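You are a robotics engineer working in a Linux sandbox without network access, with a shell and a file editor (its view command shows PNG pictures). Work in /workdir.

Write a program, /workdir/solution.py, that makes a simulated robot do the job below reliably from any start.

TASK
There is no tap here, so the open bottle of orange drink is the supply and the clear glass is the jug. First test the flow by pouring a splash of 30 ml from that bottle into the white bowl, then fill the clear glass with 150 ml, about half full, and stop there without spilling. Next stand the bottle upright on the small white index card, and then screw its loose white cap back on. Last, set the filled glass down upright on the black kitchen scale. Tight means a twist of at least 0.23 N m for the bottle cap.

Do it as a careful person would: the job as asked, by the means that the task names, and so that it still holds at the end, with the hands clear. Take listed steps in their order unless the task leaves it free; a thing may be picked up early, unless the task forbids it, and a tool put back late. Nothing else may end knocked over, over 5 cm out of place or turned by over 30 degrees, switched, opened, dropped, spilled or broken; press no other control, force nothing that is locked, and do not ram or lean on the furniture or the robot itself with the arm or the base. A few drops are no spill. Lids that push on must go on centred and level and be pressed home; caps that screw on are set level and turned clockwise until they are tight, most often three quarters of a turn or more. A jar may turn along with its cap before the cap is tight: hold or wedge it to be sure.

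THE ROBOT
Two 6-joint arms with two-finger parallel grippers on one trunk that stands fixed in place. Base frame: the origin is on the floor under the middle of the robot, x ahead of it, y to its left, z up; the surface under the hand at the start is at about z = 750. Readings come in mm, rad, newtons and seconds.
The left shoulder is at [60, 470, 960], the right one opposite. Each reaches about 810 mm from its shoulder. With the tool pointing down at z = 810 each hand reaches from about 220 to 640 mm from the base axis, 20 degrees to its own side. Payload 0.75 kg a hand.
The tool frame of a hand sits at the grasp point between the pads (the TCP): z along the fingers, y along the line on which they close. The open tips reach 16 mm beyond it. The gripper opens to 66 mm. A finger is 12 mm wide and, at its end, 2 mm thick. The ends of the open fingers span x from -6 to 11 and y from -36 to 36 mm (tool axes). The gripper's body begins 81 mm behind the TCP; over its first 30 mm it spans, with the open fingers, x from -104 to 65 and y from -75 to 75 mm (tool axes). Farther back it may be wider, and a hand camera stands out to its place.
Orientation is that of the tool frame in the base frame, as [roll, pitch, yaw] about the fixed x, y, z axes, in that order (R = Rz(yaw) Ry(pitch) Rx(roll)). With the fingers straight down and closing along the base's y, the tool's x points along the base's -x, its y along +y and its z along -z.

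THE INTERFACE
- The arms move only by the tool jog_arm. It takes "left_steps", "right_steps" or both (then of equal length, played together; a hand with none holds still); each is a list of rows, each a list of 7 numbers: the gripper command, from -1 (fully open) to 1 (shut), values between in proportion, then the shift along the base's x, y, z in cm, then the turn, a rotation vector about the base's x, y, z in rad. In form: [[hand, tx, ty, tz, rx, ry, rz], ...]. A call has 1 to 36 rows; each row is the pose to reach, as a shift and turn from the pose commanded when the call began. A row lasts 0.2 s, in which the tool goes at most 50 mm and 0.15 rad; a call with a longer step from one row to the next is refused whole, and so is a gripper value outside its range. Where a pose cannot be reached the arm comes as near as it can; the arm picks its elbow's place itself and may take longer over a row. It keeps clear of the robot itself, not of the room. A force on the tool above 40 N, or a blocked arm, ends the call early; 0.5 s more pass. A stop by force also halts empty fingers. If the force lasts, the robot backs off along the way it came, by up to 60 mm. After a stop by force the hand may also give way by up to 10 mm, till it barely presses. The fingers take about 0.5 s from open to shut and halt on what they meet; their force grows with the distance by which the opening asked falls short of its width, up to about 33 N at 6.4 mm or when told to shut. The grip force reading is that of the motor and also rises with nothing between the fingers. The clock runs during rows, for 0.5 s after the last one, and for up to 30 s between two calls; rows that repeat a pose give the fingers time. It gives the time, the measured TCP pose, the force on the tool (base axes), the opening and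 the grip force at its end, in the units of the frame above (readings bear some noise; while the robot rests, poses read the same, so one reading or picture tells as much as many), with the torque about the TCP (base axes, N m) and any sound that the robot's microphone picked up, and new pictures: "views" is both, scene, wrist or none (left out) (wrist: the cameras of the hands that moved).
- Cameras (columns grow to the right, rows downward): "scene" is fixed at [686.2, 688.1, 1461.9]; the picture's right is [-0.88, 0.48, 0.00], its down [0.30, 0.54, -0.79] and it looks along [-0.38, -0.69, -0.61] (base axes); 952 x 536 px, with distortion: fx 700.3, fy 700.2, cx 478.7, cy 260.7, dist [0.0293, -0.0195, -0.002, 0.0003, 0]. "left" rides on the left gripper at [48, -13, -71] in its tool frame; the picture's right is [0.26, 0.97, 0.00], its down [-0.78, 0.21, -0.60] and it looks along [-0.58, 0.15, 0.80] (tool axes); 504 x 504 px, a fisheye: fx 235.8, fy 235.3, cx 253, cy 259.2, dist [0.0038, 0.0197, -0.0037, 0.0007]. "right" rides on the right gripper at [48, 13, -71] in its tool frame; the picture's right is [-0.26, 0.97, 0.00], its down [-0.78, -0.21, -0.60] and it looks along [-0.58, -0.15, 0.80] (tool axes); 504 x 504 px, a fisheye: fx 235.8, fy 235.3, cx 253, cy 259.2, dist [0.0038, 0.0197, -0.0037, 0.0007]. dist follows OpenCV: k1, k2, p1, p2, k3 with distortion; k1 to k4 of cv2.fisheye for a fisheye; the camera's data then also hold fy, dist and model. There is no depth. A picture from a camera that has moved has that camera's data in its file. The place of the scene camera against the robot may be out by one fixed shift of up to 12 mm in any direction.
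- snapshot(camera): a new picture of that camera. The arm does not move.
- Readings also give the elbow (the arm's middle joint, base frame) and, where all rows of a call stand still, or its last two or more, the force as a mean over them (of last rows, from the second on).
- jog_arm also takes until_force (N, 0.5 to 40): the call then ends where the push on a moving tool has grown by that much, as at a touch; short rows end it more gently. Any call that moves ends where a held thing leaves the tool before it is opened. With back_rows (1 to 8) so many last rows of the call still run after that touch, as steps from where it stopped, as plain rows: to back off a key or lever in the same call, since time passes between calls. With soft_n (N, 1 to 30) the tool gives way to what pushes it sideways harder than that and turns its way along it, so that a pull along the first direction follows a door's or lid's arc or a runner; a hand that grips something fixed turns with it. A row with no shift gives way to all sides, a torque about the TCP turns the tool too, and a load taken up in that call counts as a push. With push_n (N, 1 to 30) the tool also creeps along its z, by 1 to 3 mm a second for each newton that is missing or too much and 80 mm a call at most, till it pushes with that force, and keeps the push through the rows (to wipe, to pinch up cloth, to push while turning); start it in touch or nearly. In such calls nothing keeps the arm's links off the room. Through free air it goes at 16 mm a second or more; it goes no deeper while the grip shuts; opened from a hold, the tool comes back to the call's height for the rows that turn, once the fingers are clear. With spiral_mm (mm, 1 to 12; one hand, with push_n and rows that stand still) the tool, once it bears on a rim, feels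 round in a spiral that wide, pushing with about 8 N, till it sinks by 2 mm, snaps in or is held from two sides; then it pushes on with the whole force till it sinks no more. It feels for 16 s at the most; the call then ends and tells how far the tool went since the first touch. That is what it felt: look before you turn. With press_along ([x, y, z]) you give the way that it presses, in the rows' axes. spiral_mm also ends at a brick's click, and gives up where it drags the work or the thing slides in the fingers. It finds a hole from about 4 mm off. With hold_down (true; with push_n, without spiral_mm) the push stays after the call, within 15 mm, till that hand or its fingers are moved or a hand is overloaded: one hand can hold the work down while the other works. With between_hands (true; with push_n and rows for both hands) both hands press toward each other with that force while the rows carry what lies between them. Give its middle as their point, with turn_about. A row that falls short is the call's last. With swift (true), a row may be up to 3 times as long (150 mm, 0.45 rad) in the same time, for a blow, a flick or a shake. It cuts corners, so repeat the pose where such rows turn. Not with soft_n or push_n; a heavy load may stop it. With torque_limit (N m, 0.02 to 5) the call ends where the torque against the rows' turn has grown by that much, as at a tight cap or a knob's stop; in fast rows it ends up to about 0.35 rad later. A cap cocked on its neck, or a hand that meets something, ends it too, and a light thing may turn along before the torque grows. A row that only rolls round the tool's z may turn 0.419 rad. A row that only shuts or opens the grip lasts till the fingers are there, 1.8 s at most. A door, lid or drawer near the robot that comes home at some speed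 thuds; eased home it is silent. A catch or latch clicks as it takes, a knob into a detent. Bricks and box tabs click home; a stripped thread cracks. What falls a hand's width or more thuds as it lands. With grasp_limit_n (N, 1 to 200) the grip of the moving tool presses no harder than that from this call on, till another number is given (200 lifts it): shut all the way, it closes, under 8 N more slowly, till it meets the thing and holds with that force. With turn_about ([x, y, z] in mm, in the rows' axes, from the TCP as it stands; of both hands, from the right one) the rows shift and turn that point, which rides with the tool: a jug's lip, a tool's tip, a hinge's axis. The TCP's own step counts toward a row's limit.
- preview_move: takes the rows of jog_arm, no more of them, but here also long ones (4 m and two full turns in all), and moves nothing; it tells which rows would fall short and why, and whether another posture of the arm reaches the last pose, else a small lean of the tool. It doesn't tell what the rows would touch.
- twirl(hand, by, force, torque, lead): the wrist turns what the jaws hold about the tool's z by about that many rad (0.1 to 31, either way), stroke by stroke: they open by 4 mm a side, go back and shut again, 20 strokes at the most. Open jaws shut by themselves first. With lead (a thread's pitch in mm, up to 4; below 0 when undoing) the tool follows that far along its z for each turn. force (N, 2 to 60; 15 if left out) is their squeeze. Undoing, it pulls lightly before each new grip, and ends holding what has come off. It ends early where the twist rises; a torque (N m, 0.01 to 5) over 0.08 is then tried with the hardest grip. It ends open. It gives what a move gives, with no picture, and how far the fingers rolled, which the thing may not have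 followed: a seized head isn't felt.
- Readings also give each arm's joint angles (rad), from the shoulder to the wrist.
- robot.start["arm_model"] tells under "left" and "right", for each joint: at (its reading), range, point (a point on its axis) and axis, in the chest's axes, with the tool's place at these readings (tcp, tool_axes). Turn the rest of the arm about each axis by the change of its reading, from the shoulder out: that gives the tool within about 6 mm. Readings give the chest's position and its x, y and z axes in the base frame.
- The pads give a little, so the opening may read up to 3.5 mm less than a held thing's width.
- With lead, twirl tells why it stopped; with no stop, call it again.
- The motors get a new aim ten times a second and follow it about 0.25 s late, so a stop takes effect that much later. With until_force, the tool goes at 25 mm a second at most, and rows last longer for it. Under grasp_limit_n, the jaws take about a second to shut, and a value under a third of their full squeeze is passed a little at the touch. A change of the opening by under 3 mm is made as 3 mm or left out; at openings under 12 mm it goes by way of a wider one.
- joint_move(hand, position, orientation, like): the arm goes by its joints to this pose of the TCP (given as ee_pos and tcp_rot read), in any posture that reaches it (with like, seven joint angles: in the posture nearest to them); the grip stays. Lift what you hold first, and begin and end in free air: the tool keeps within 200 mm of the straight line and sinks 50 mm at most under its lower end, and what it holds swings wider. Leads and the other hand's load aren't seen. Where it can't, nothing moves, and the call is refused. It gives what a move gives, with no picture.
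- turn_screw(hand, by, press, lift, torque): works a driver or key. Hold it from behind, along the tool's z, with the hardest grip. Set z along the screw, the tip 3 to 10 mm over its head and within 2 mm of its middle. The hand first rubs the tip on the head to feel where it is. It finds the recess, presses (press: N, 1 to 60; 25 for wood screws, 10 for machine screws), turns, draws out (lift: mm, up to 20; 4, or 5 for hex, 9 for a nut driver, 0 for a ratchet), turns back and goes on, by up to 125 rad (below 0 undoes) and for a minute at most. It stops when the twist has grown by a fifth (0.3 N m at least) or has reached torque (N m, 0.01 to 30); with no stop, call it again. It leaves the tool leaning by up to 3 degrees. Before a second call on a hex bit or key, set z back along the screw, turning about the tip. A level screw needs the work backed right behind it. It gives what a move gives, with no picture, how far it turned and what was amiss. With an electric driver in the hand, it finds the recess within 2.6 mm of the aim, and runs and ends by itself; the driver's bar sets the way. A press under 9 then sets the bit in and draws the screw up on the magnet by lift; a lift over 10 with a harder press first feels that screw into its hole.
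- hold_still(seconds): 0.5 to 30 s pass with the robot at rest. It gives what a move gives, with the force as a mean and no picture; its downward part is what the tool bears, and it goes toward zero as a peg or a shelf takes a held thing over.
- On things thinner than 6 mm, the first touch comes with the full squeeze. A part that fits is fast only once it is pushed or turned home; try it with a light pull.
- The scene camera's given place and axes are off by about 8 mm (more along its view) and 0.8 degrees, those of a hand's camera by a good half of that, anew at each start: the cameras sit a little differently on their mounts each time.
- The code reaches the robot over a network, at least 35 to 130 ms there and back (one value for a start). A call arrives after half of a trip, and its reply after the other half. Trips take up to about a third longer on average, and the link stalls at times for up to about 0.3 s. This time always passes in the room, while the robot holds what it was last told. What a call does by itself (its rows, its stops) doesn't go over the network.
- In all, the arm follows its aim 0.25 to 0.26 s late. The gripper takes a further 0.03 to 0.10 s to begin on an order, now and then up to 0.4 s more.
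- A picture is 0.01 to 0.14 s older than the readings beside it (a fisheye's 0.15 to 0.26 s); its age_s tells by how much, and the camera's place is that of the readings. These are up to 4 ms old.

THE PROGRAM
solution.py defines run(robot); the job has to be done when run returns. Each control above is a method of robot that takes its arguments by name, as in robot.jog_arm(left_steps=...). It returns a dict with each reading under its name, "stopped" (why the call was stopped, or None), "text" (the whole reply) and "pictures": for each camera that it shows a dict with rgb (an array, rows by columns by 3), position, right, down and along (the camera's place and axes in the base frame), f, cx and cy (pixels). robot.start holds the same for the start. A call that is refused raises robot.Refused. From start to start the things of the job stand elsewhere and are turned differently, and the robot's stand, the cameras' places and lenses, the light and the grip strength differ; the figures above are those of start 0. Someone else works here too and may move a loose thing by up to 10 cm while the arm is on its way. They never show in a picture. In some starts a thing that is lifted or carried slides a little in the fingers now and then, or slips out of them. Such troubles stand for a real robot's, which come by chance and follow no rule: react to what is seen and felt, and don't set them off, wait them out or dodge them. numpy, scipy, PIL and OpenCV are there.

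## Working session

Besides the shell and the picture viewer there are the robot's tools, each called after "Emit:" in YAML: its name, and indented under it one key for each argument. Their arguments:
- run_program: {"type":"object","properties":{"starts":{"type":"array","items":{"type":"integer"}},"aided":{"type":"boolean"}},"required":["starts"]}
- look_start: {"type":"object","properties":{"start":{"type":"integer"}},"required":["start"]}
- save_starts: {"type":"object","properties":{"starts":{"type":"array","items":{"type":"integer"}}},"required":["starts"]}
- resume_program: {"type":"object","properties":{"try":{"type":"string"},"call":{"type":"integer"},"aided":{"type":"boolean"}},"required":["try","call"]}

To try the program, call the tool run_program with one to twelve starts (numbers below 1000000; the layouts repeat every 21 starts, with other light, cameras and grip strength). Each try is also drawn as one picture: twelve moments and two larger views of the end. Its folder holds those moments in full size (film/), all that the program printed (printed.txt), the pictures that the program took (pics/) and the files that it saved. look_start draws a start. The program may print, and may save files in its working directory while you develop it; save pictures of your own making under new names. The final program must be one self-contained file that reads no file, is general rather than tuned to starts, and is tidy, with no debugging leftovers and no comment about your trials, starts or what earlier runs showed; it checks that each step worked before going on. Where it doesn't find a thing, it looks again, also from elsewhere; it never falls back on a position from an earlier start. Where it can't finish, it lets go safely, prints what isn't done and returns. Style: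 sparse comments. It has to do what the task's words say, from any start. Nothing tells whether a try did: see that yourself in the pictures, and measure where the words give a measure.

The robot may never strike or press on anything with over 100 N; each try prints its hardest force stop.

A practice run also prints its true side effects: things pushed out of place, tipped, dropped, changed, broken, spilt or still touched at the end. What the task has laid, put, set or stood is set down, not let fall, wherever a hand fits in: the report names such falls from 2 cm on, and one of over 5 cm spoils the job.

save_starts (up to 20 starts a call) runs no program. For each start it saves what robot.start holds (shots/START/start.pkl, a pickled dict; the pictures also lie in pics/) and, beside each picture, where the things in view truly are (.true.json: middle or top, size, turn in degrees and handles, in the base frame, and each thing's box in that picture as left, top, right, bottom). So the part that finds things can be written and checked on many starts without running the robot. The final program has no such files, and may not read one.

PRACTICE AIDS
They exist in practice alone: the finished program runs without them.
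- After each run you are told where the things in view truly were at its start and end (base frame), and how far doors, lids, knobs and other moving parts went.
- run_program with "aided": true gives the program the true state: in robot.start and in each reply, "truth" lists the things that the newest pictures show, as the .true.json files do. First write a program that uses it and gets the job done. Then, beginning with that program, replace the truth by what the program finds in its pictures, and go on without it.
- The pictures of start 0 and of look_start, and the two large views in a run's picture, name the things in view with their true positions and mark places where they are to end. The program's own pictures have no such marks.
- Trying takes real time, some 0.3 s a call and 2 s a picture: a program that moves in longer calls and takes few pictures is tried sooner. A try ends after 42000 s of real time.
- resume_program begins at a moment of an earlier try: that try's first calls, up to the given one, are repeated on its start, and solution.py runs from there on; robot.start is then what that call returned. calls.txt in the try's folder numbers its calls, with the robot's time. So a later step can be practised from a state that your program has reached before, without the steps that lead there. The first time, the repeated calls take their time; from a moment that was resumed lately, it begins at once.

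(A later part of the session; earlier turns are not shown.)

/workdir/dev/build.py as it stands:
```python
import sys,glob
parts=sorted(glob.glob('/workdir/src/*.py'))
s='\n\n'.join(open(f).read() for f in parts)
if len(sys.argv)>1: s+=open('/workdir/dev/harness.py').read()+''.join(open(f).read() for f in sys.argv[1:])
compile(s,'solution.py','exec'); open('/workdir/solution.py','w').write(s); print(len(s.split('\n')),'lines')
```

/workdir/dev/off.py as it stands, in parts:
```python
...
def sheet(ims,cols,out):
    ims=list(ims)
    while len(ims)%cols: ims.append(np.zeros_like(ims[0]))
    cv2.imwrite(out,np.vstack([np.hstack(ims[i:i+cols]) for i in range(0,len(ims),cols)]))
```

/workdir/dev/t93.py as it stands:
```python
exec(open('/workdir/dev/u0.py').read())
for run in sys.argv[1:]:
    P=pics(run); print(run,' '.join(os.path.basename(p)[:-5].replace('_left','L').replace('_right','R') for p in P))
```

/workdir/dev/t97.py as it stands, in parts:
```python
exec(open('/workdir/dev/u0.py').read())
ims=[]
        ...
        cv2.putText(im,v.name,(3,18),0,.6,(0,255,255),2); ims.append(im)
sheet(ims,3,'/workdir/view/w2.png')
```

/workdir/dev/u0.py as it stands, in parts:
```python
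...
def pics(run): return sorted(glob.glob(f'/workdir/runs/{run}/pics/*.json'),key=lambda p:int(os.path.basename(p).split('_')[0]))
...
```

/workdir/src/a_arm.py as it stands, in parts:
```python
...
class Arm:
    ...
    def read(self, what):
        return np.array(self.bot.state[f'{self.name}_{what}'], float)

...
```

Emit:
run_program:
  starts: [109,4]
  aided: true

```text
start 109: the program ran to its end; ended at 158 s after 93 calls; force stops 0; side effects: orange drink tipped; spilled 256 ml or g; something was spilt; picture: runs/041_start109/film.png
truly, at the start (base frame, mm): sports drink bottle middle [561.0, -68.0, 852.0], turned 3.0 degrees; cereal bowl middle [474.0, 212.0, 784.0], turned -2.0 degrees; tumbler middle [552.0, 79.0, 796.0], turned -87.0 degrees; index card middle [545.0, -216.0, 751.0], turned 93.0 degrees; kitchen scale middle [365.0, 20.0, 759.0], turned -90.0 degrees; bottle cap middle [430.0, -140.0, 757.0], turned -90.0 degrees; kitchen scale tare button middle [279.0, -35.0, 769.0], slid to -0.0 (shut 0.0, open 2.0)
truly, at the end (base frame, mm): sports drink bottle middle [368.0, 377.0, 785.0], turned -65.0 degrees; cereal bowl middle [474.0, 211.0, 784.0], turned -2.0 degrees; tumbler middle [552.0, 79.0, 796.0], turned -87.0 degrees; index card middle [545.0, -216.0, 751.0], turned 93.0 degrees; kitchen scale middle [365.0, 20.0, 759.0], turned -90.0 degrees; paracord offcut middle [571.0, -456.0, 752.0]; shaker lid middle [677.0, 235.0, 831.0], turned -52.0 degrees; pepper dial middle [676.0, 236.0, 830.0], turned to 90.0 degrees (shut 0.0, open 90.0); kitchen scale tare button middle [279.0, -35.0, 769.0], slid to -0.0 (shut 0.0, open 2.0); shaker lid middle [706.0, 198.0, 831.0], turned -70.0 degrees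; salt dial middle [707.0, 198.0, 830.0], turned to 0.0 degrees (shut 0.0, open 90.0); paracord middle [653.0, -315.0, 753.0]; paracord middle [630.0, 153.0, 753.0]; pepper shaker middle [677.0, 235.0, 791.0], turned -52.0 degrees; salt shaker middle [706.0, 198.0, 791.0], turned -70.0 degrees
truly, parts that move: kitchen scale tare button slides from 0 (shut) to 2 (open) mm: -0 at the start, -0 to -0 on the way, -0 at the end; pepper dial turns from 0 (shut) to 90 (open) degrees: 90 at the start, 90 to 90 on the way, 90 at the end; salt dial turns from 0 (shut) to 90 (open) degrees: 0 at the start, 0 to 0 on the way, 0 at the end; left sunglasses arm turns from 0 (shut) to 82 (open) degrees: -0 at the start, -0 to -0 on the way, -0 at the end; right sunglasses arm turns from 0 (shut) to 90 (open) degrees: 0 at the start, 0 to 0 on the way, 0 at the end; spark wheel turns from 0 (shut) to 360 (open) degrees: 0 at the start, 0 to 0 on the way, 0 at the end
Gripping anew, as the bottle has slid.
Looking for the bottle, as the left hand lost what it held.

start 4: the program ran to its end; ended at 195 s after 131 calls; force stops 0; side effects: none; picture: runs/041_start4/film.png
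truly, at the start (base frame, mm): sports drink bottle middle [561.0, -68.0, 852.0], turned 3.0 degrees; cereal bowl middle [474.0, 212.0, 784.0], turned -2.0 degrees; tumbler middle [552.0, 79.0, 796.0], turned -87.0 degrees; index card middle [545.0, -216.0, 751.0], turned 94.0 degrees; kitchen scale middle [365.0, 20.0, 759.0], turned -90.0 degrees; kitchen scale tare button middle [279.0, -35.0, 769.0], slid to -0.0 (shut 0.0, open 2.0); bottle cap middle [430.0, -140.0, 757.0], turned -90.0 degrees
truly, at the end (base frame, mm): sports drink bottle middle [557.0, -75.0, 852.0], turned -5.0 degrees; cereal bowl middle [474.0, 212.0, 784.0], turned -2.0 degrees; tumbler middle [552.0, 79.0, 796.0], turned -87.0 degrees; index card middle [545.0, -216.0, 751.0], turned 94.0 degrees; kitchen scale middle [365.0, 20.0, 759.0], turned -90.0 degrees; paracord offcut middle [571.0, -456.0, 752.0]; paracord offcut middle [566.0, 526.0, 752.0]; shaker lid middle [676.0, 236.0, 831.0], turned -52.0 degrees; pepper dial middle [676.0, 236.0, 830.0], turned to 90.0 degrees (shut 0.0, open 90.0); paracord middle [653.0, -315.0, 753.0]; pepper shaker middle [676.0, 236.0, 791.0], turned -52.0 degrees; shaker lid middle [706.0, 198.0, 831.0], turned -70.0 degrees; salt dial middle [707.0, 198.0, 830.0], turned to 0.0 degrees (shut 0.0, open 90.0)
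truly, parts that move: kitchen scale tare button slides from 0 (shut) to 2 (open) mm: -0 at the start, -0 to -0 on the way, -0 at the end; pepper dial turns from 0 (shut) to 90 (open) degrees: 90 at the start, 90 to 90 on the way, 90 at the end; salt dial turns from 0 (shut) to 90 (open) degrees: 0 at the start, 0 to 0 on the way, 0 at the end; left sunglasses arm turns from 0 (shut) to 82 (open) degrees: -0 at the start, -0 to -0 on the way, -0 at the end; right sunglasses arm turns from 0 (shut) to 90 (open) degrees: 0 at the start, 0 to 0 on the way, 0 at the end; spark wheel turns from 0 (shut) to 360 (open) degrees: 0 at the start, 0 to 0 on the way, 0 at the end
The bowl holds about 30 ml.
The glass holds about 150 ml.
```

```bash
cd /workdir; cp old/sol35.py solution.py; for d in runs/041_*; do echo "# $d"; cat $d/log.txt; done
```

```text
# runs/041_start109
32 check take_bottle [-5.7  0.1  4.3] 33.4
44 check hoist_bottle [-7.8  0.5  6.4] 33.4
44 TROUBLE Slid the bottle has slid [416, 116, 956] 3
44 check pour_all [-7.8  0.5  6.1] 33.4
69   find 130 0.78 [549.5 -93.8 940.2]
81 check take_bottle [-4.2  0.1  7.5] 35.0
93 check hoist_bottle [-6.7  1.1  9.8] 35.0
93 check pour_all [-6.7  1.1  9.9] 35.0
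96 check pour_into [-4.3 -0.1  7.6] 35.0
107 STOP stopped in row 2 (left hand): the held thing left the tool; the comman
107 TROUBLE Lost the left hand lost what it held [394, 326, 786] 89
116   find 260 0.62 [580.3 123.2 950.2]
120   find 260 0.65 [567.1  72.4 936.9]
133   find 260 0.58 [683.6 228.2 933.3]
137   find 260 0.55 [655.2 226.5 932.8]
141   find 260 0.54 [598.4 125.5 934.6]
145   find 260 0.51 [674.  273.9 925.6]
154   find 260 0.48 [356.3 333.1 938.9]
158 TROUBLE Trouble the bottle was not found [368, 377, 785] 89
158 ERR Trouble('the bottle was not found')
# runs/041_start4
31 check take_bottle [-4.5  0.8  8.9] 35.3
43 check hoist_bottle [-3.6  0.6  7.9] 35.3
43 check pour_all [-3.4  0.6  7.7] 35.3
47 check pour_into [-3.8  1.   7.9] 35.3
85 DRY bowl [491, 325, 911] 62
91 check pour_all [-4.3  0.9  9.1] 34.6
98 check pour_into [-3.6  0.5  7.5] 34.6
153 DRY glass [593, 178, 926] 62
195 DONE [557, -75, 852] 0
```

```bash
cd /workdir; cmp solution.py old/sol35.py && echo "solution = sol35"; diff old/sol35.py old/sol41.py; ls runs | tail -4
```

```text
solution = sol35
29a30,33
> class Stalled(Trouble):
>     """The shoulder is too weak to raise the arm at this reach."""
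> 
> 
317c321
<                     raise Trouble(f'the {self.name} arm does not rise')
---
>                     raise Stalled(f'the {self.name} arm does not rise')
367,368c371,372
<                 self.draw_in(505, height)
<                 return
---
>                 with suppress(Stalled):
>                     return self.draw_in(505, height)
841d844
<             self.hover()
985c988,989
<              ('left', (310, 200, 1070), (-1.2, 1.35), (370, 110)), ('left', (480, 400, 1090), (-0.6, 1.5), (430, 380))]
---
>              ('left', (310, 200, 1070), (-1.2, 1.35), (370, 110)), ('left', (480, 400, 1090), (-0.6, 1.5), (430, 380)),
>              ('left', (380, 200, 1090), (1.5, 1.35), (370, 450))]
1220a1225
>         spout.hover()
1222d1226
<             spout.hover()
1223a1228
>         self.check_bottle(self.most_slide)
1246c1251
<             # With the lip sunk between the fingers, the drink would run over them.
---
>             # With the lip sunk between the fingers, the drink would run over them or the tilted bottle lever out.
040_start120
040_start8
041_start109
041_start4
```

```bash
cd /workdir; for d in runs/035_* runs/029_*; do echo $d $(ls -l --time-style=+%H:%M $d/pics | awk 'NR>1{print $6}' | sort | sed -n '1p;$p') $(stat -c %y $d/film.png | cut -c12-16); done; sed -n '24,100p' runs/041_start4/calls.txt | awk '{printf "%s:%s%s ", $1,$2,substr($4,1,1)}'; echo; cat > dev/t98.py <<'E'
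exec(open('/workdir/dev/u0.py').read())
P=[p for p in pics('041_start4') if int(os.path.basename(p).split('_')[0])>=33]
ims=[]
for p in P[:30]:
    im=cv2.resize(cv2.imread(p[:-4]+'png'),(250,250),interpolation=cv2.INTER_AREA); cv2.putText(im,os.path.basename(p)[:5],(3,18),0,.6,(0,255,255),2); ims.append(im)
sheet(ims,6,'/workdir/view/w2.png')
E
python3 dev/t98.py
```

```text
runs/035_start117 00:00 00:00 00:00
runs/035_start118 00:00 00:00 00:00
runs/035_start119 00:00 00:00 00:00
runs/035_start120 00:00 00:00 00:00
runs/035_start121 00:00 00:00 00:00
runs/035_start122 00:00 00:00 00:00
runs/035_start123 00:00 00:00 00:00
runs/035_start124 00:00 00:00 00:00
runs/035_start125 00:00 00:00 00:00
runs/035_start126 00:00 00:00 00:00
runs/035_start127 00:00 00:00 00:00
runs/035_start128 00:00 00:00 00:00
runs/029_start105 00:00 00:00 00:00
runs/029_start106 00:00 00:00 00:00
runs/029_start107 00:00 00:00 00:00
runs/029_start108 00:00 00:00 00:00
runs/029_start109 00:00 00:00 00:00
runs/029_start110 00:00 00:00 00:00
runs/029_start111 00:00 00:00 00:00
runs/029_start112 00:00 00:00 00:00
runs/029_start113 00:00 00:00 00:00
runs/029_start114 00:00 00:00 00:00
runs/029_start115 00:00 00:00 00:00
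runs/029_start116 00:00 00:00 00:00
24:43.6s 25:46.8j 26:46.8s 27:51.6j 28:52.6j 29:52.7s 30:55.0j 31:55.0s 32:56.5j 33:57.5j 34:58.5j 35:58.6s 36:60.3j 37:61.3j 38:62.9j 39:63.0s 40:65.3j 41:65.4s 42:66.7j 43:68.1j 44:68.2s 45:69.6j 46:69.7s 47:71.4j 48:71.5s 49:72.8j 50:74.2j 51:74.2s 52:75.7j 53:75.8s 54:77.5j 55:77.6s 56:80.3j 57:80.4s 58:83.1j 59:83.2s 60:84.7j 61:84.7s 62:89.9j 63:90.8j 64:90.9s 65:92.7j 66:96.9j 67:98.2j 68:98.3s 69:103.0j 70:104.0j 71:104.1s 72:105.8j 73:106.8j 74:106.9s 75:109.3j 76:110.3j 77:111.3j 78:112.3j 79:113.3j 80:114.3j 81:115.3j 82:116.3j 83:117.3j 84:117.4s 85:119.4j 86:119.5s 87:121.8j 88:121.9s 89:125.6j 90:130.2j 91:132.2j 92:132.3s 93:136.9j 94:138.1j 95:139.1j 96:139.2s 97:141.6j 98:142.6j 99:143.6j 100:144.6j 
```

View /workdir/view/w2.png

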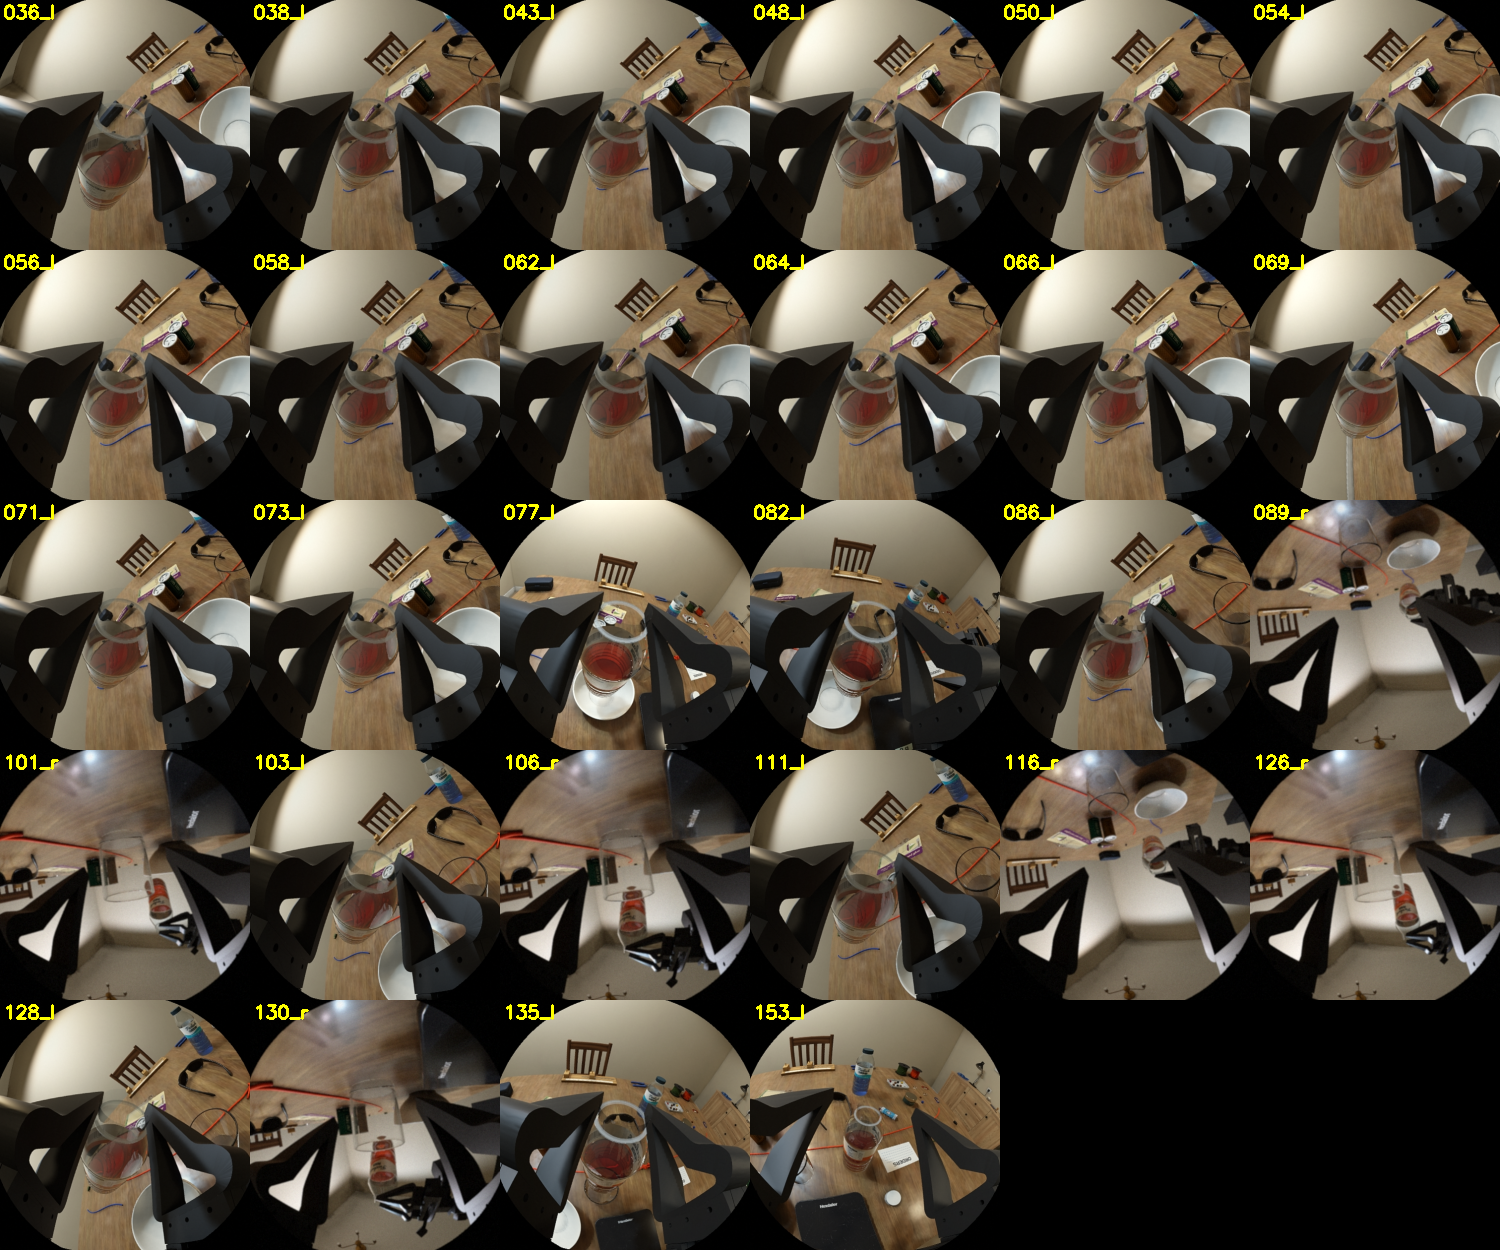

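```bash
cd /workdir; for r in 027 021; do for d in runs/${r}_*; do echo -n "$(grep 'real minutes' $d/log.txt | awk '{print $3}') "; done; echo; done; python3 dev/build.py; cmp solution.py old/sol41.py && echo "solution = sol41"; grep -n "truth\|open(" solution.py | head
```

```text
83.51 112.97 109.8 109.38 101.36 87.03 6.95 96.66 113.33 102.65 114.87 108.45 
122.9 145.83 150.0 135.64 148.16 55.47 2.66 150.0 127.08 150.0 
1654 lines
solution = sol41
```

Emit:
run_program:
  starts: [129,130,131,132,133,134,135,136]

```text
start 129: the program ran to its end; ended at 995 s after 808 calls; force stops 0; side effects: none; picture: runs/042_start129/film.png
truly, at the start (base frame, mm): sports drink bottle middle [539.0, 12.0, 852.0], turned -9.0 degrees; cereal bowl middle [369.0, 358.0, 784.0], turned 36.0 degrees; tumbler middle [536.0, 209.0, 796.0], turned -169.0 degrees; index card middle [527.0, -141.0, 751.0], turned 92.0 degrees; kitchen scale middle [365.0, 120.0, 759.0], turned -90.0 degrees; kitchen scale tare button middle [279.0, 65.0, 769.0], slid to -0.0 (shut 0.0, open 2.0); bottle cap middle [430.0, -40.0, 757.0], turned -90.0 degrees; cord lock middle [635.0, -569.0, 756.0], turned -75.0 degrees
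truly, at the end (base frame, mm): sports drink bottle middle [538.0, -139.0, 854.0], turned -4.0 degrees; cereal bowl middle [369.0, 358.0, 784.0], turned 36.0 degrees; tumbler middle [366.0, 112.0, 814.0], turned 177.0 degrees; index card middle [527.0, -140.0, 751.0], turned 93.0 degrees; kitchen scale middle [365.0, 120.0, 759.0], turned -90.0 degrees; bottle cap middle [538.0, -139.0, 952.0], turned -45.0 degrees; shaker lid middle [676.0, 336.0, 831.0], turned -52.0 degrees; pepper dial middle [676.0, 336.0, 830.0], turned to 90.0 degrees (shut 0.0, open 90.0); paracord offcut middle [571.0, -356.0, 752.0]; shaker lid middle [706.0, 298.0, 831.0], turned -70.0 degrees; salt dial middle [707.0, 298.0, 830.0], turned to 0.0 degrees (shut 0.0, open 90.0); pepper shaker middle [676.0, 336.0, 791.0], turned -52.0 degrees; paracord offcut middle [566.0, 626.0, 752.0]; cord lock middle [635.0, -569.0, 756.0], turned -75.0 degrees; salt shaker middle [706.0, 298.0, 791.0], turned -70.0 degrees; paracord middle [630.0, 253.0, 753.0]
truly, parts that move: kitchen scale tare button slides from 0 (shut) to 2 (open) mm: -0 at the start, -0 to -0 on the way, -0 at the end; pepper dial turns from 0 (shut) to 90 (open) degrees: 90 at the start, 90 to 90 on the way, 90 at the end; salt dial turns from 0 (shut) to 90 (open) degrees: 0 at the start, 0 to 0 on the way, 0 at the end; right sunglasses arm turns from 0 (shut) to 90 (open) degrees: 0 at the start, 0 to 0 on the way, 0 at the end; left sunglasses arm turns from 0 (shut) to 82 (open) degrees: -0 at the start, -0 to -0 on the way, -0 at the end; spark wheel turns from 0 (shut) to 360 (open) degrees: 0 at the start, 0 to 0 on the way, 0 at the end
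The bowl holds about 28 ml.
The glass holds about 153 ml.
Gripping anew, as the cap did not go onto the neck.
Gripping anew, as the cap did not go onto the neck.
Done.

start 130: the program ran to its end; ended at 288 s after 297 calls; force stops 0; side effects: none; picture: runs/042_start130/film.png
truly, at the start (base frame, mm): sports drink bottle middle [561.0, -68.0, 852.0], turned 3.0 degrees; cereal bowl middle [474.0, 212.0, 784.0], turned -2.0 degrees; tumbler middle [552.0, 79.0, 796.0], turned -87.0 degrees; index card middle [545.0, -216.0, 751.0], turned 94.0 degrees; kitchen scale middle [365.0, 20.0, 759.0], turned -90.0 degrees; kitchen scale tare button middle [279.0, -35.0, 769.0], slid to -0.0 (shut 0.0, open 2.0); bottle cap middle [430.0, -140.0, 757.0], turned -90.0 degrees
truly, at the end (base frame, mm): sports drink bottle middle [310.0, 145.0, 852.0], turned 23.0 degrees; cereal bowl middle [474.0, 212.0, 784.0], turned -2.0 degrees; tumbler middle [552.0, 79.0, 796.0], turned -86.0 degrees; index card middle [545.0, -216.0, 751.0], turned 94.0 degrees; kitchen scale middle [365.0, 20.0, 759.0], turned -90.0 degrees; paracord offcut middle [571.0, -456.0, 752.0]; paracord offcut middle [566.0, 526.0, 752.0]; shaker lid middle [676.0, 236.0, 831.0], turned -52.0 degrees; pepper dial middle [676.0, 236.0, 830.0], turned to 90.0 degrees (shut 0.0, open 90.0); paracord middle [653.0, -315.0, 753.0]; pepper shaker middle [676.0, 236.0, 791.0], turned -52.0 degrees; shaker lid middle [706.0, 198.0, 831.0], turned -70.0 degrees; salt dial middle [707.0, 198.0, 830.0], turned to 0.0 degrees (shut 0.0, open 90.0)
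truly, parts that move: kitchen scale tare button slides from 0 (shut) to 2 (open) mm: -0 at the start, -0 to -0 on the way, -0 at the end; pepper dial turns from 0 (shut) to 90 (open) degrees: 90 at the start, 90 to 90 on the way, 90 at the end; salt dial turns from 0 (shut) to 90 (open) degrees: 0 at the start, 0 to 0 on the way, 0 at the end; left sunglasses arm turns from 0 (shut) to 82 (open) degrees: -0 at the start, -0 to -0 on the way, -0 at the end; right sunglasses arm turns from 0 (shut) to 90 (open) degrees: 0 at the start, 0 to 0 on the way, 0 at the end
The bowl holds about 40 ml.
The glass holds about 160 ml.
Stopped, as the right hand cannot reach the top of the bottle. Not done: screw the cap on; set the glass on the scale

start 131: the program ran to its end; ended at 530 s after 378 calls; force stops 0; side effects: none; picture: runs/042_start131/film.png
truly, at the start (base frame, mm): sports drink bottle middle [505.0, -25.0, 852.0], turned -94.0 degrees; cereal bowl middle [436.0, 287.0, 784.0], turned 77.0 degrees; tumbler middle [481.0, 66.0, 796.0], turned 179.0 degrees; index card middle [501.0, -176.0, 751.0], turned -88.0 degrees; kitchen scale middle [289.0, 66.0, 759.0], turned 177.0 degrees; bottle cap middle [380.0, -90.0, 757.0], turned -90.0 degrees; kitchen scale tare button middle [239.0, 155.0, 769.0], slid to -0.0 (shut 0.0, open 2.0); shaker lid middle [627.0, 285.0, 831.0], turned -52.0 degrees; pepper dial middle [626.0, 286.0, 830.0], turned to 90.0 degrees (shut 0.0, open 90.0); paracord middle [603.0, -265.0, 753.0]; paracord middle [580.0, 203.0, 753.0]; paracord offcut middle [521.0, -406.0, 752.0]; shaker lid middle [656.0, 248.0, 831.0], turned -70.0 degrees; salt dial middle [657.0, 248.0, 830.0], turned to 0.0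 degrees (shut 0.0, open 90.0)
truly, at the end (base frame, mm): sports drink bottle middle [498.0, -176.0, 854.0], turned -99.0 degrees; cereal bowl middle [436.0, 287.0, 784.0], turned 77.0 degrees; tumbler middle [294.0, 62.0, 814.0], turned 167.0 degrees; index card middle [501.0, -176.0, 751.0], turned -88.0 degrees; kitchen scale middle [289.0, 66.0, 759.0], turned 177.0 degrees; bottle cap middle [498.0, -176.0, 952.0], turned -36.0 degrees; shaker lid middle [627.0, 285.0, 831.0], turned -52.0 degrees; pepper dial middle [626.0, 286.0, 830.0], turned to 90.0 degrees (shut 0.0, open 90.0); paracord offcut middle [521.0, -406.0, 752.0]; paracord offcut middle [516.0, 576.0, 752.0]; shaker lid middle [656.0, 248.0, 831.0], turned -70.0 degrees; salt dial middle [657.0, 248.0, 830.0], turned to 0.0 degrees (shut 0.0, open 90.0); pepper shaker middle [627.0, 285.0, 791.0], turned -52.0 degrees; paracord middle [603.0, -265.0, 753.0]; cord lock middle [585.0, -619.0, 756.0], turned -75.0 degrees; salt shaker middle [656.0, 248.0, 791.0], turned -70.0 degrees
truly, parts that move: kitchen scale tare button slides from 0 (shut) to 2 (open) mm: -0 at the start, -0 to -0 on the way, -0 at the end; pepper dial turns from 0 (shut) to 90 (open) degrees: 90 at the start, 90 to 90 on the way, 90 at the end; salt dial turns from 0 (shut) to 90 (open) degrees: 0 at the start, 0 to 0 on the way, 0 at the end; black plunger slides from 0 (shut) to 4 (open) mm: -0 at the start, -0 to -0 on the way, -0 at the end; left sunglasses arm turns from 0 (shut) to 82 (open) degrees: -0 at the start, -0 to -0 on the way, -0 at the end; right sunglasses arm turns from 0 (shut) to 90 (open) degrees: 0 at the start, 0 to 0 on the way, 0 at the end
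The bowl holds about 28 ml.
The glass holds about 153 ml.
Done.

start 132: the program ran to its end; ended at 670 s after 504 calls; force stops 0; side effects: spilled 16 ml or g; something was spilt; picture: runs/042_start132/film.png
truly, at the start (base frame, mm): sports drink bottle middle [482.0, -35.0, 852.0], turned -169.0 degrees; cereal bowl middle [385.0, 287.0, 784.0], turned 4.0 degrees; tumbler middle [487.0, 79.0, 796.0], turned -84.0 degrees; index card middle [476.0, -203.0, 751.0], turned -16.0 degrees; kitchen scale middle [315.0, 70.0, 759.0], turned -90.0 degrees; kitchen scale tare button middle [229.0, 15.0, 769.0], slid to -0.0 (shut 0.0, open 2.0); bottle cap middle [380.0, -90.0, 757.0], turned -90.0 degrees
truly, at the end (base frame, mm): sports drink bottle middle [469.0, -206.0, 854.0], turned -175.0 degrees; cereal bowl middle [385.0, 287.0, 784.0], turned 4.0 degrees; tumbler middle [321.0, 58.0, 814.0], turned -80.0 degrees; index card middle [476.0, -203.0, 751.0], turned -16.0 degrees; kitchen scale middle [315.0, 70.0, 759.0], turned -90.0 degrees; bottle cap middle [469.0, -206.0, 952.0], turned -40.0 degrees; paracord offcut middle [521.0, -406.0, 752.0]; paracord offcut middle [516.0, 576.0, 752.0]; pepper shaker middle [626.0, 286.0, 791.0], turned -52.0 degrees; black plunger middle [574.0, -621.0, 756.0], slid to -0.0 (shut 0.0, open 4.0); cord lock middle [585.0, -619.0, 756.0], turned -75.0 degrees; paracord middle [603.0, -265.0, 753.0]; salt shaker middle [656.0, 248.0, 791.0], turned -70.0 degrees; candle lid middle [750.0, -350.0, 791.0], turned -90.0 degrees; paracord middle [580.0, 203.0, 753.0]
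truly, parts that move: kitchen scale tare button slides from 0 (shut) to 2 (open) mm: -0 at the start, -0 to -0 on the way, -0 at the end; black plunger slides from 0 (shut) to 4 (open) mm: -0 at the start, -0 to -0 on the way, -0 at the end; pepper dial turns from 0 (shut) to 90 (open) degrees: 90 at the start, 90 to 90 on the way, 90 at the end; salt dial turns from 0 (shut) to 90 (open) degrees: 0 at the start, 0 to 0 on the way, 0 at the end; left sunglasses arm turns from 0 (shut) to 82 (open) degrees: -0 at the start, -0 to -0 on the way, -0 at the end; right sunglasses arm turns from 0 (shut) to 90 (open) degrees: 0 at the start, 0 to 0 on the way, 0 at the end; gas lever slides from 0 (shut) to 3 (open) mm: -0 at the start, -0 to -0 on the way, -0 at the end; spark wheel turns from 0 (shut) to 360 (open) degrees: 0 at the start, 0 to 0 on the way, 0 at the end
Looking for the bottle, as the left hand lost what it held.
Gripping anew, as what the left hand holds has slid.
The bowl holds about 30 ml.
The glass holds about 155 ml.
Looking for the glass, as the left hand lost what it held.
Done.

start 133: the program ran to its end; ended at 570 s after 390 calls; force stops 0; side effects: none; picture: runs/042_start133/film.png
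truly, at the start (base frame, mm): sports drink bottle middle [543.0, 34.0, 852.0], turned 25.0 degrees; cereal bowl middle [447.0, 344.0, 784.0], turned -22.0 degrees; tumbler middle [543.0, 183.0, 796.0], turned 89.0 degrees; index card middle [532.0, -135.0, 751.0], turned 3.0 degrees; kitchen scale middle [345.0, 102.0, 759.0], turned 84.0 degrees; kitchen scale tare button middle [436.0, 147.0, 769.0], slid to -0.0 (shut 0.0, open 2.0); bottle cap middle [430.0, -40.0, 757.0], turned -90.0 degrees; shaker lid middle [677.0, 335.0, 831.0], turned -52.0 degrees; pepper dial middle [676.0, 336.0, 830.0], turned to 90.0 degrees (shut 0.0, open 90.0); paracord middle [630.0, 253.0, 753.0]; shaker lid middle [706.0, 298.0, 831.0], turned -70.0 degrees; salt dial middle [707.0, 298.0, 830.0], turned to 0.0 degrees (shut 0.0, open 90.0); pepper shaker middle [677.0, 335.0, 791.0], turned -52.0 degrees; salt shaker middle [706.0, 298.0, 791.0], turned -70.0 degrees
truly, at the end (base frame, mm): sports drink bottle middle [532.0, -134.0, 854.0], turned 26.0 degrees; cereal bowl middle [447.0, 344.0, 784.0], turned -22.0 degrees; tumbler middle [351.0, 98.0, 814.0], turned 77.0 degrees; index card middle [532.0, -135.0, 751.0], turned 2.0 degrees; kitchen scale middle [345.0, 102.0, 759.0], turned 84.0 degrees; bottle cap middle [532.0, -134.0, 952.0], turned -6.0 degrees; shaker lid middle [677.0, 335.0, 831.0], turned -52.0 degrees; paracord offcut middle [571.0, -356.0, 752.0]; pepper shaker middle [677.0, 335.0, 791.0], turned -52.0 degrees; paracord offcut middle [566.0, 626.0, 752.0]; cord lock middle [635.0, -569.0, 756.0], turned -75.0 degrees; salt shaker middle [706.0, 298.0, 791.0], turned -70.0 degrees; paracord middle [630.0, 253.0, 753.0]; kitchen scale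 tare button middle [436.0, 147.0, 769.0], slid to -0.0 (shut 0.0, open 2.0)
truly, parts that move: kitchen scale tare button slides from 0 (shut) to 2 (open) mm: -0 at the start, -0 to -0 on the way, -0 at the end; pepper dial turns from 0 (shut) to 90 (open) degrees: 90 at the start, 90 to 90 on the way, 90 at the end; salt dial turns from 0 (shut) to 90 (open) degrees: 0 at the start, 0 to 0 on the way, 0 at the end; left sunglasses arm turns from 0 (shut) to 82 (open) degrees: -0 at the start, -0 to -0 on the way, -0 at the end; right sunglasses arm turns from 0 (shut) to 90 (open) degrees: 0 at the start, 0 to 0 on the way, 0 at the end; gas lever slides from 0 (shut) to 3 (open) mm: -0 at the start, -0 to -0 on the way, -0 at the end; spark wheel turns from 0 (shut) to 360 (open) degrees: 0 at the start, 0 to 0 on the way, 0 at the end
The bowl holds about 25 ml.
The glass holds about 150 ml.
Done.

start 134: the program ran to its end; ended at 527 s after 385 calls; force stops 0; side effects: none; picture: runs/042_start134/film.png
truly, at the start (base frame, mm): sports drink bottle middle [499.0, -95.0, 852.0], turned 1.0 degrees; cereal bowl middle [391.0, 320.0, 784.0], turned -108.0 degrees; tumbler middle [497.0, 17.0, 796.0], turned 162.0 degrees; index card middle [480.0, -200.0, 751.0], turned -90.0 degrees; kitchen scale middle [333.0, 32.0, 759.0], turned -4.0 degrees; kitchen scale tare button middle [382.0, -58.0, 769.0], slid to -0.0 (shut 0.0, open 2.0); bottle cap middle [380.0, -140.0, 757.0], turned -90.0 degrees; paracord middle [580.0, 153.0, 753.0]; shaker lid middle [626.0, 236.0, 831.0], turned -52.0 degrees; pepper dial middle [626.0, 236.0, 830.0], turned to 90.0 degrees (shut 0.0, open 90.0)
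truly, at the end (base frame, mm): sports drink bottle middle [458.0, -178.0, 854.0], turned -16.0 degrees; cereal bowl middle [391.0, 320.0, 784.0], turned -108.0 degrees; tumbler middle [338.0, 22.0, 814.0], turned 153.0 degrees; index card middle [477.0, -193.0, 751.0], turned -91.0 degrees; kitchen scale middle [333.0, 32.0, 759.0], turned -4.0 degrees; bottle cap middle [458.0, -178.0, 952.0], turned -43.0 degrees; paracord offcut middle [521.0, -456.0, 752.0]; paracord offcut middle [516.0, 526.0, 752.0]; shaker lid middle [626.0, 236.0, 831.0], turned -52.0 degrees; pepper dial middle [626.0, 236.0, 830.0], turned to 90.0 degrees (shut 0.0, open 90.0); paracord middle [603.0, -315.0, 753.0]; pepper shaker middle [626.0, 236.0, 791.0], turned -52.0 degrees; shaker lid middle [656.0, 198.0, 831.0], turned -70.0 degrees; salt dial middle [657.0, 198.0, 830.0], turned to 0.0 degrees (shut 0.0, open 90.0); candle lid middle [750.0, -400.0, 791.0], turned -90.0 degrees; cord lock middle [585.0, -669.0, 756.0], turned -75.0 degrees
truly, parts that move: kitchen scale tare button slides from 0 (shut) to 2 (open) mm: -0 at the start, -0 to -0 on the way, -0 at the end; pepper dial turns from 0 (shut) to 90 (open) degrees: 90 at the start, 90 to 90 on the way, 90 at the end; salt dial turns from 0 (shut) to 90 (open) degrees: 0 at the start, 0 to 0 on the way, 0 at the end; left sunglasses arm turns from 0 (shut) to 82 (open) degrees: -0 at the start, -0 to -0 on the way, -0 at the end; right sunglasses arm turns from 0 (shut) to 90 (open) degrees: 0 at the start, 0 to 0 on the way, 0 at the end; black plunger slides from 0 (shut) to 4 (open) mm: -0 at the start, -0 to -0 on the way, -0 at the end; spark wheel turns from 0 (shut) to 360 (open) degrees: 0 at the start, 0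 to 0 on the way, 0 at the end; green plunger slides from 0 (shut) to 4 (open) mm: -0 at the start, -0 to -0 on the way, -0 at the end
The bowl holds about 31 ml.
The glass holds about 156 ml.
Done.

start 135: the program ran to its end; ended at 1092 s after 735 calls; force stops 0; side effects: none; picture: runs/042_start135/film.png
truly, at the start (base frame, mm): sports drink bottle middle [560.0, -40.0, 852.0], turned -90.0 degrees; cereal bowl middle [528.0, 340.0, 784.0], turned 87.0 degrees; tumbler middle [532.0, 61.0, 796.0], turned 6.0 degrees; index card middle [547.0, -183.0, 751.0], turned 100.0 degrees; kitchen scale middle [350.0, 84.0, 759.0], turned 160.0 degrees; kitchen scale tare button middle [328.0, 184.0, 769.0], slid to -0.0 (shut 0.0, open 2.0); bottle cap middle [430.0, -90.0, 757.0], turned -90.0 degrees; paracord middle [630.0, 203.0, 753.0]; shaker lid middle [677.0, 285.0, 831.0], turned -52.0 degrees; pepper dial middle [676.0, 286.0, 830.0], turned to 90.0 degrees (shut 0.0, open 90.0); cord lock middle [635.0, -619.0, 756.0], turned -75.0 degrees
truly, at the end (base frame, mm): sports drink bottle middle [582.0, -188.0, 854.0], turned -141.0 degrees; cereal bowl middle [528.0, 340.0, 784.0], turned 87.0 degrees; tumbler middle [532.0, 61.0, 796.0], turned 6.0 degrees; index card middle [571.0, -200.0, 751.0], turned 110.0 degrees; kitchen scale middle [350.0, 84.0, 759.0], turned 160.0 degrees; bottle cap middle [582.0, -188.0, 952.0], turned -93.0 degrees; paracord offcut middle [571.0, -406.0, 752.0]; shaker lid middle [677.0, 285.0, 831.0], turned -52.0 degrees; pepper dial middle [676.0, 286.0, 830.0], turned to 90.0 degrees (shut 0.0, open 90.0); paracord offcut middle [566.0, 576.0, 752.0]; shaker lid middle [706.0,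 248.0, 831.0], turned -70.0 degrees; pepper shaker middle [677.0, 285.0, 791.0], turned -52.0 degrees; salt dial middle [707.0, 248.0, 830.0], turned to 0.0 degrees (shut 0.0, open 90.0); cord lock middle [635.0, -619.0, 756.0], turned -75.0 degrees; paracord middle [653.0, -265.0, 753.0]; kitchen scale tare button middle [328.0, 184.0, 769.0], slid to -0.0 (shut 0.0, open 2.0)
truly, parts that move: kitchen scale tare button slides from 0 (shut) to 2 (open) mm: -0 at the start, -0 to -0 on the way, -0 at the end; pepper dial turns from 0 (shut) to 90 (open) degrees: 90 at the start, 90 to 90 on the way, 90 at the end; salt dial turns from 0 (shut) to 90 (open) degrees: 0 at the start, 0 to 0 on the way, 0 at the end; right sunglasses arm turns from 0 (shut) to 90 (open) degrees: 0 at the start, 0 to 0 on the way, 0 at the end; left sunglasses arm turns from 0 (shut) to 82 (open) degrees: -0 at the start, -0 to -0 on the way, -0 at the end; black plunger slides from 0 (shut) to 4 (open) mm: -0 at the start, -0 to -0 on the way, -0 at the end
The bowl holds about 33 ml.
The glass holds about 150 ml.
Gripping anew, as the cap did not go onto the neck.
Stopped, as the cap did not get tight. Not done: screw the cap on; set the glass on the scale

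start 136: the program ran to its end; ended at 851 s after 648 calls; force stops 3, the hardest at 40 N; side effects: none; picture: runs/042_start136/film.png
truly, at the start (base frame, mm): sports drink bottle middle [545.0, -39.0, 852.0], turned 24.0 degrees; cereal bowl middle [463.0, 281.0, 784.0], turned -96.0 degrees; tumbler middle [523.0, 130.0, 796.0], turned -39.0 degrees; index card middle [530.0, -150.0, 751.0], turned -90.0 degrees; kitchen scale middle [340.0, 67.0, 759.0], turned 3.0 degrees; kitchen scale tare button middle [399.0, -16.0, 769.0], slid to -0.0 (shut 0.0, open 2.0); bottle cap middle [430.0, -90.0, 757.0], turned -90.0 degrees
truly, at the end (base frame, mm): sports drink bottle middle [527.0, -156.0, 854.0], turned 24.0 degrees; cereal bowl middle [463.0, 281.0, 784.0], turned -96.0 degrees; tumbler middle [345.0, 74.0, 814.0], turned -46.0 degrees; index card middle [529.0, -151.0, 751.0], turned -88.0 degrees; kitchen scale middle [340.0, 67.0, 759.0], turned 3.0 degrees; bottle cap middle [527.0, -156.0, 952.0], turned -45.0 degrees; paracord offcut middle [571.0, -406.0, 752.0]; shaker lid middle [677.0, 285.0, 831.0], turned -52.0 degrees; pepper dial middle [676.0, 286.0, 830.0], turned to 90.0 degrees (shut 0.0, open 90.0); paracord offcut middle [566.0, 576.0, 752.0]; shaker lid middle [706.0, 248.0, 831.0], turned -70.0 degrees; pepper shaker middle [677.0, 285.0, 791.0], turned -52.0 degrees; salt dial middle [707.0, 248.0, 830.0], turned to 0.0 degrees (shut 0.0, open 90.0); cord lock middle [635.0, -619.0, 756.0], turned -75.0 degrees; paracord middle [653.0, -265.0, 753.0]; salt shaker middle [706.0, 248.0, 791.0], turned -70.0 degrees
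truly, parts that move: kitchen scale tare button slides from 0 (shut) to 2 (open) mm: -0 at the start, -0 to -0 on the way, -0 at the end; pepper dial turns from 0 (shut) to 90 (open) degrees: 90 at the start, 90 to 90 on the way, 90 at the end; salt dial turns from 0 (shut) to 90 (open) degrees: 0 at the start, 0 to 0 on the way, 0 at the end; left sunglasses arm turns from 0 (shut) to 82 (open) degrees: -0 at the start, -0 to -0 on the way, -0 at the end; right sunglasses arm turns from 0 (shut) to 90 (open) degrees: 0 at the start, 0 to 0 on the way, 0 at the end; spark wheel turns from 0 (shut) to 360 (open) degrees: 0 at the start, 0 to 0 on the way, 0 at the end; black plunger slides from 0 (shut) to 4 (open) mm: -0 at the start, -0 to -0 on the way, -0 at the end
Looking for the bottle, as the left hand lost what it held.
Gripping anew, as the bottle has slid.
The bowl holds about 35 ml.
The glass holds about 155 ml.
Gripping anew, as the cap did not go onto the neck.
Done.
```

```bash
cd /workdir; cmp solution.py old/sol41.py && echo "solution = sol41"
```

```text
solution = sol41
```

```bash
cd /workdir; cmp solution.py old/sol41.py && echo "solution = sol41"
for s in 130 132 135; do echo "== $s"; ls runs/042_start$s/pics/*.png | wc -l; done; python3 dev/t93.py 042_start130 | tr ' ' '\n' | tail -45 | tr '\n' ' '; echo; tail -75 runs/042_start130/calls.txt | awk '{printf "%s:%s%s ", $1,$2,substr($4,1,1)}'
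```

```text
solution = sol41
== 130
151
== 132
156
== 135
193
193R 194R 195R 196R 197R 198R 199R 200R 201R 202R 203R 204R 205R 206R 207R 208R 209R 210R 211R 213R 214R 215R 217R 218R 224L 240L 245L 247R 252R 257R 261R 265R 267R 270R 273R 277R 280R 294R 299R 303R 306R 311R 313R 315R 325R 
223:186.7j 224:194.1j 225:196.1j 226:196.1s 227:198.3j 228:199.9j 229:201.5j 230:201.6s 231:203.3j 232:205.6j 233:207.2j 234:207.3s 235:210.1j 236:211.1j 237:211.1s 238:212.9j 239:213.0s 240:214.4j 241:216.0j 242:216.0s 243:218.6j 244:219.7j 245:219.8s 246:221.5j 247:223.1j 248:223.2s 249:227.7j 250:228.7j 251:228.7s 252:231.2j 253:232.2j 254:233.2j 255:234.1j 256:235.1j 257:236.1j 258:237.1j 259:238.0j 260:240.0j 261:241.6j 262:243.1j 263:244.1j 264:244.2s 265:246.4j 266:247.3j 267:249.1j 268:249.2s 269:251.8j 270:252.8j 271:253.7j 272:253.8s 273:255.3j 274:256.3j 275:256.4s 276:257.8j 277:258.7j 278:260.3j 279:260.4s 280:262.9j 281:262.9s 282:264.3j 283:264.3s 284:265.9j 285:266.9j 286:267.8j 287:268.8j 288:269.8j 289:271.8j 290:273.3j 291:274.9j 292:274.9s 293:276.8j 294:278.3j 295:285.7j 296:287.1j 297:288.0j 
```

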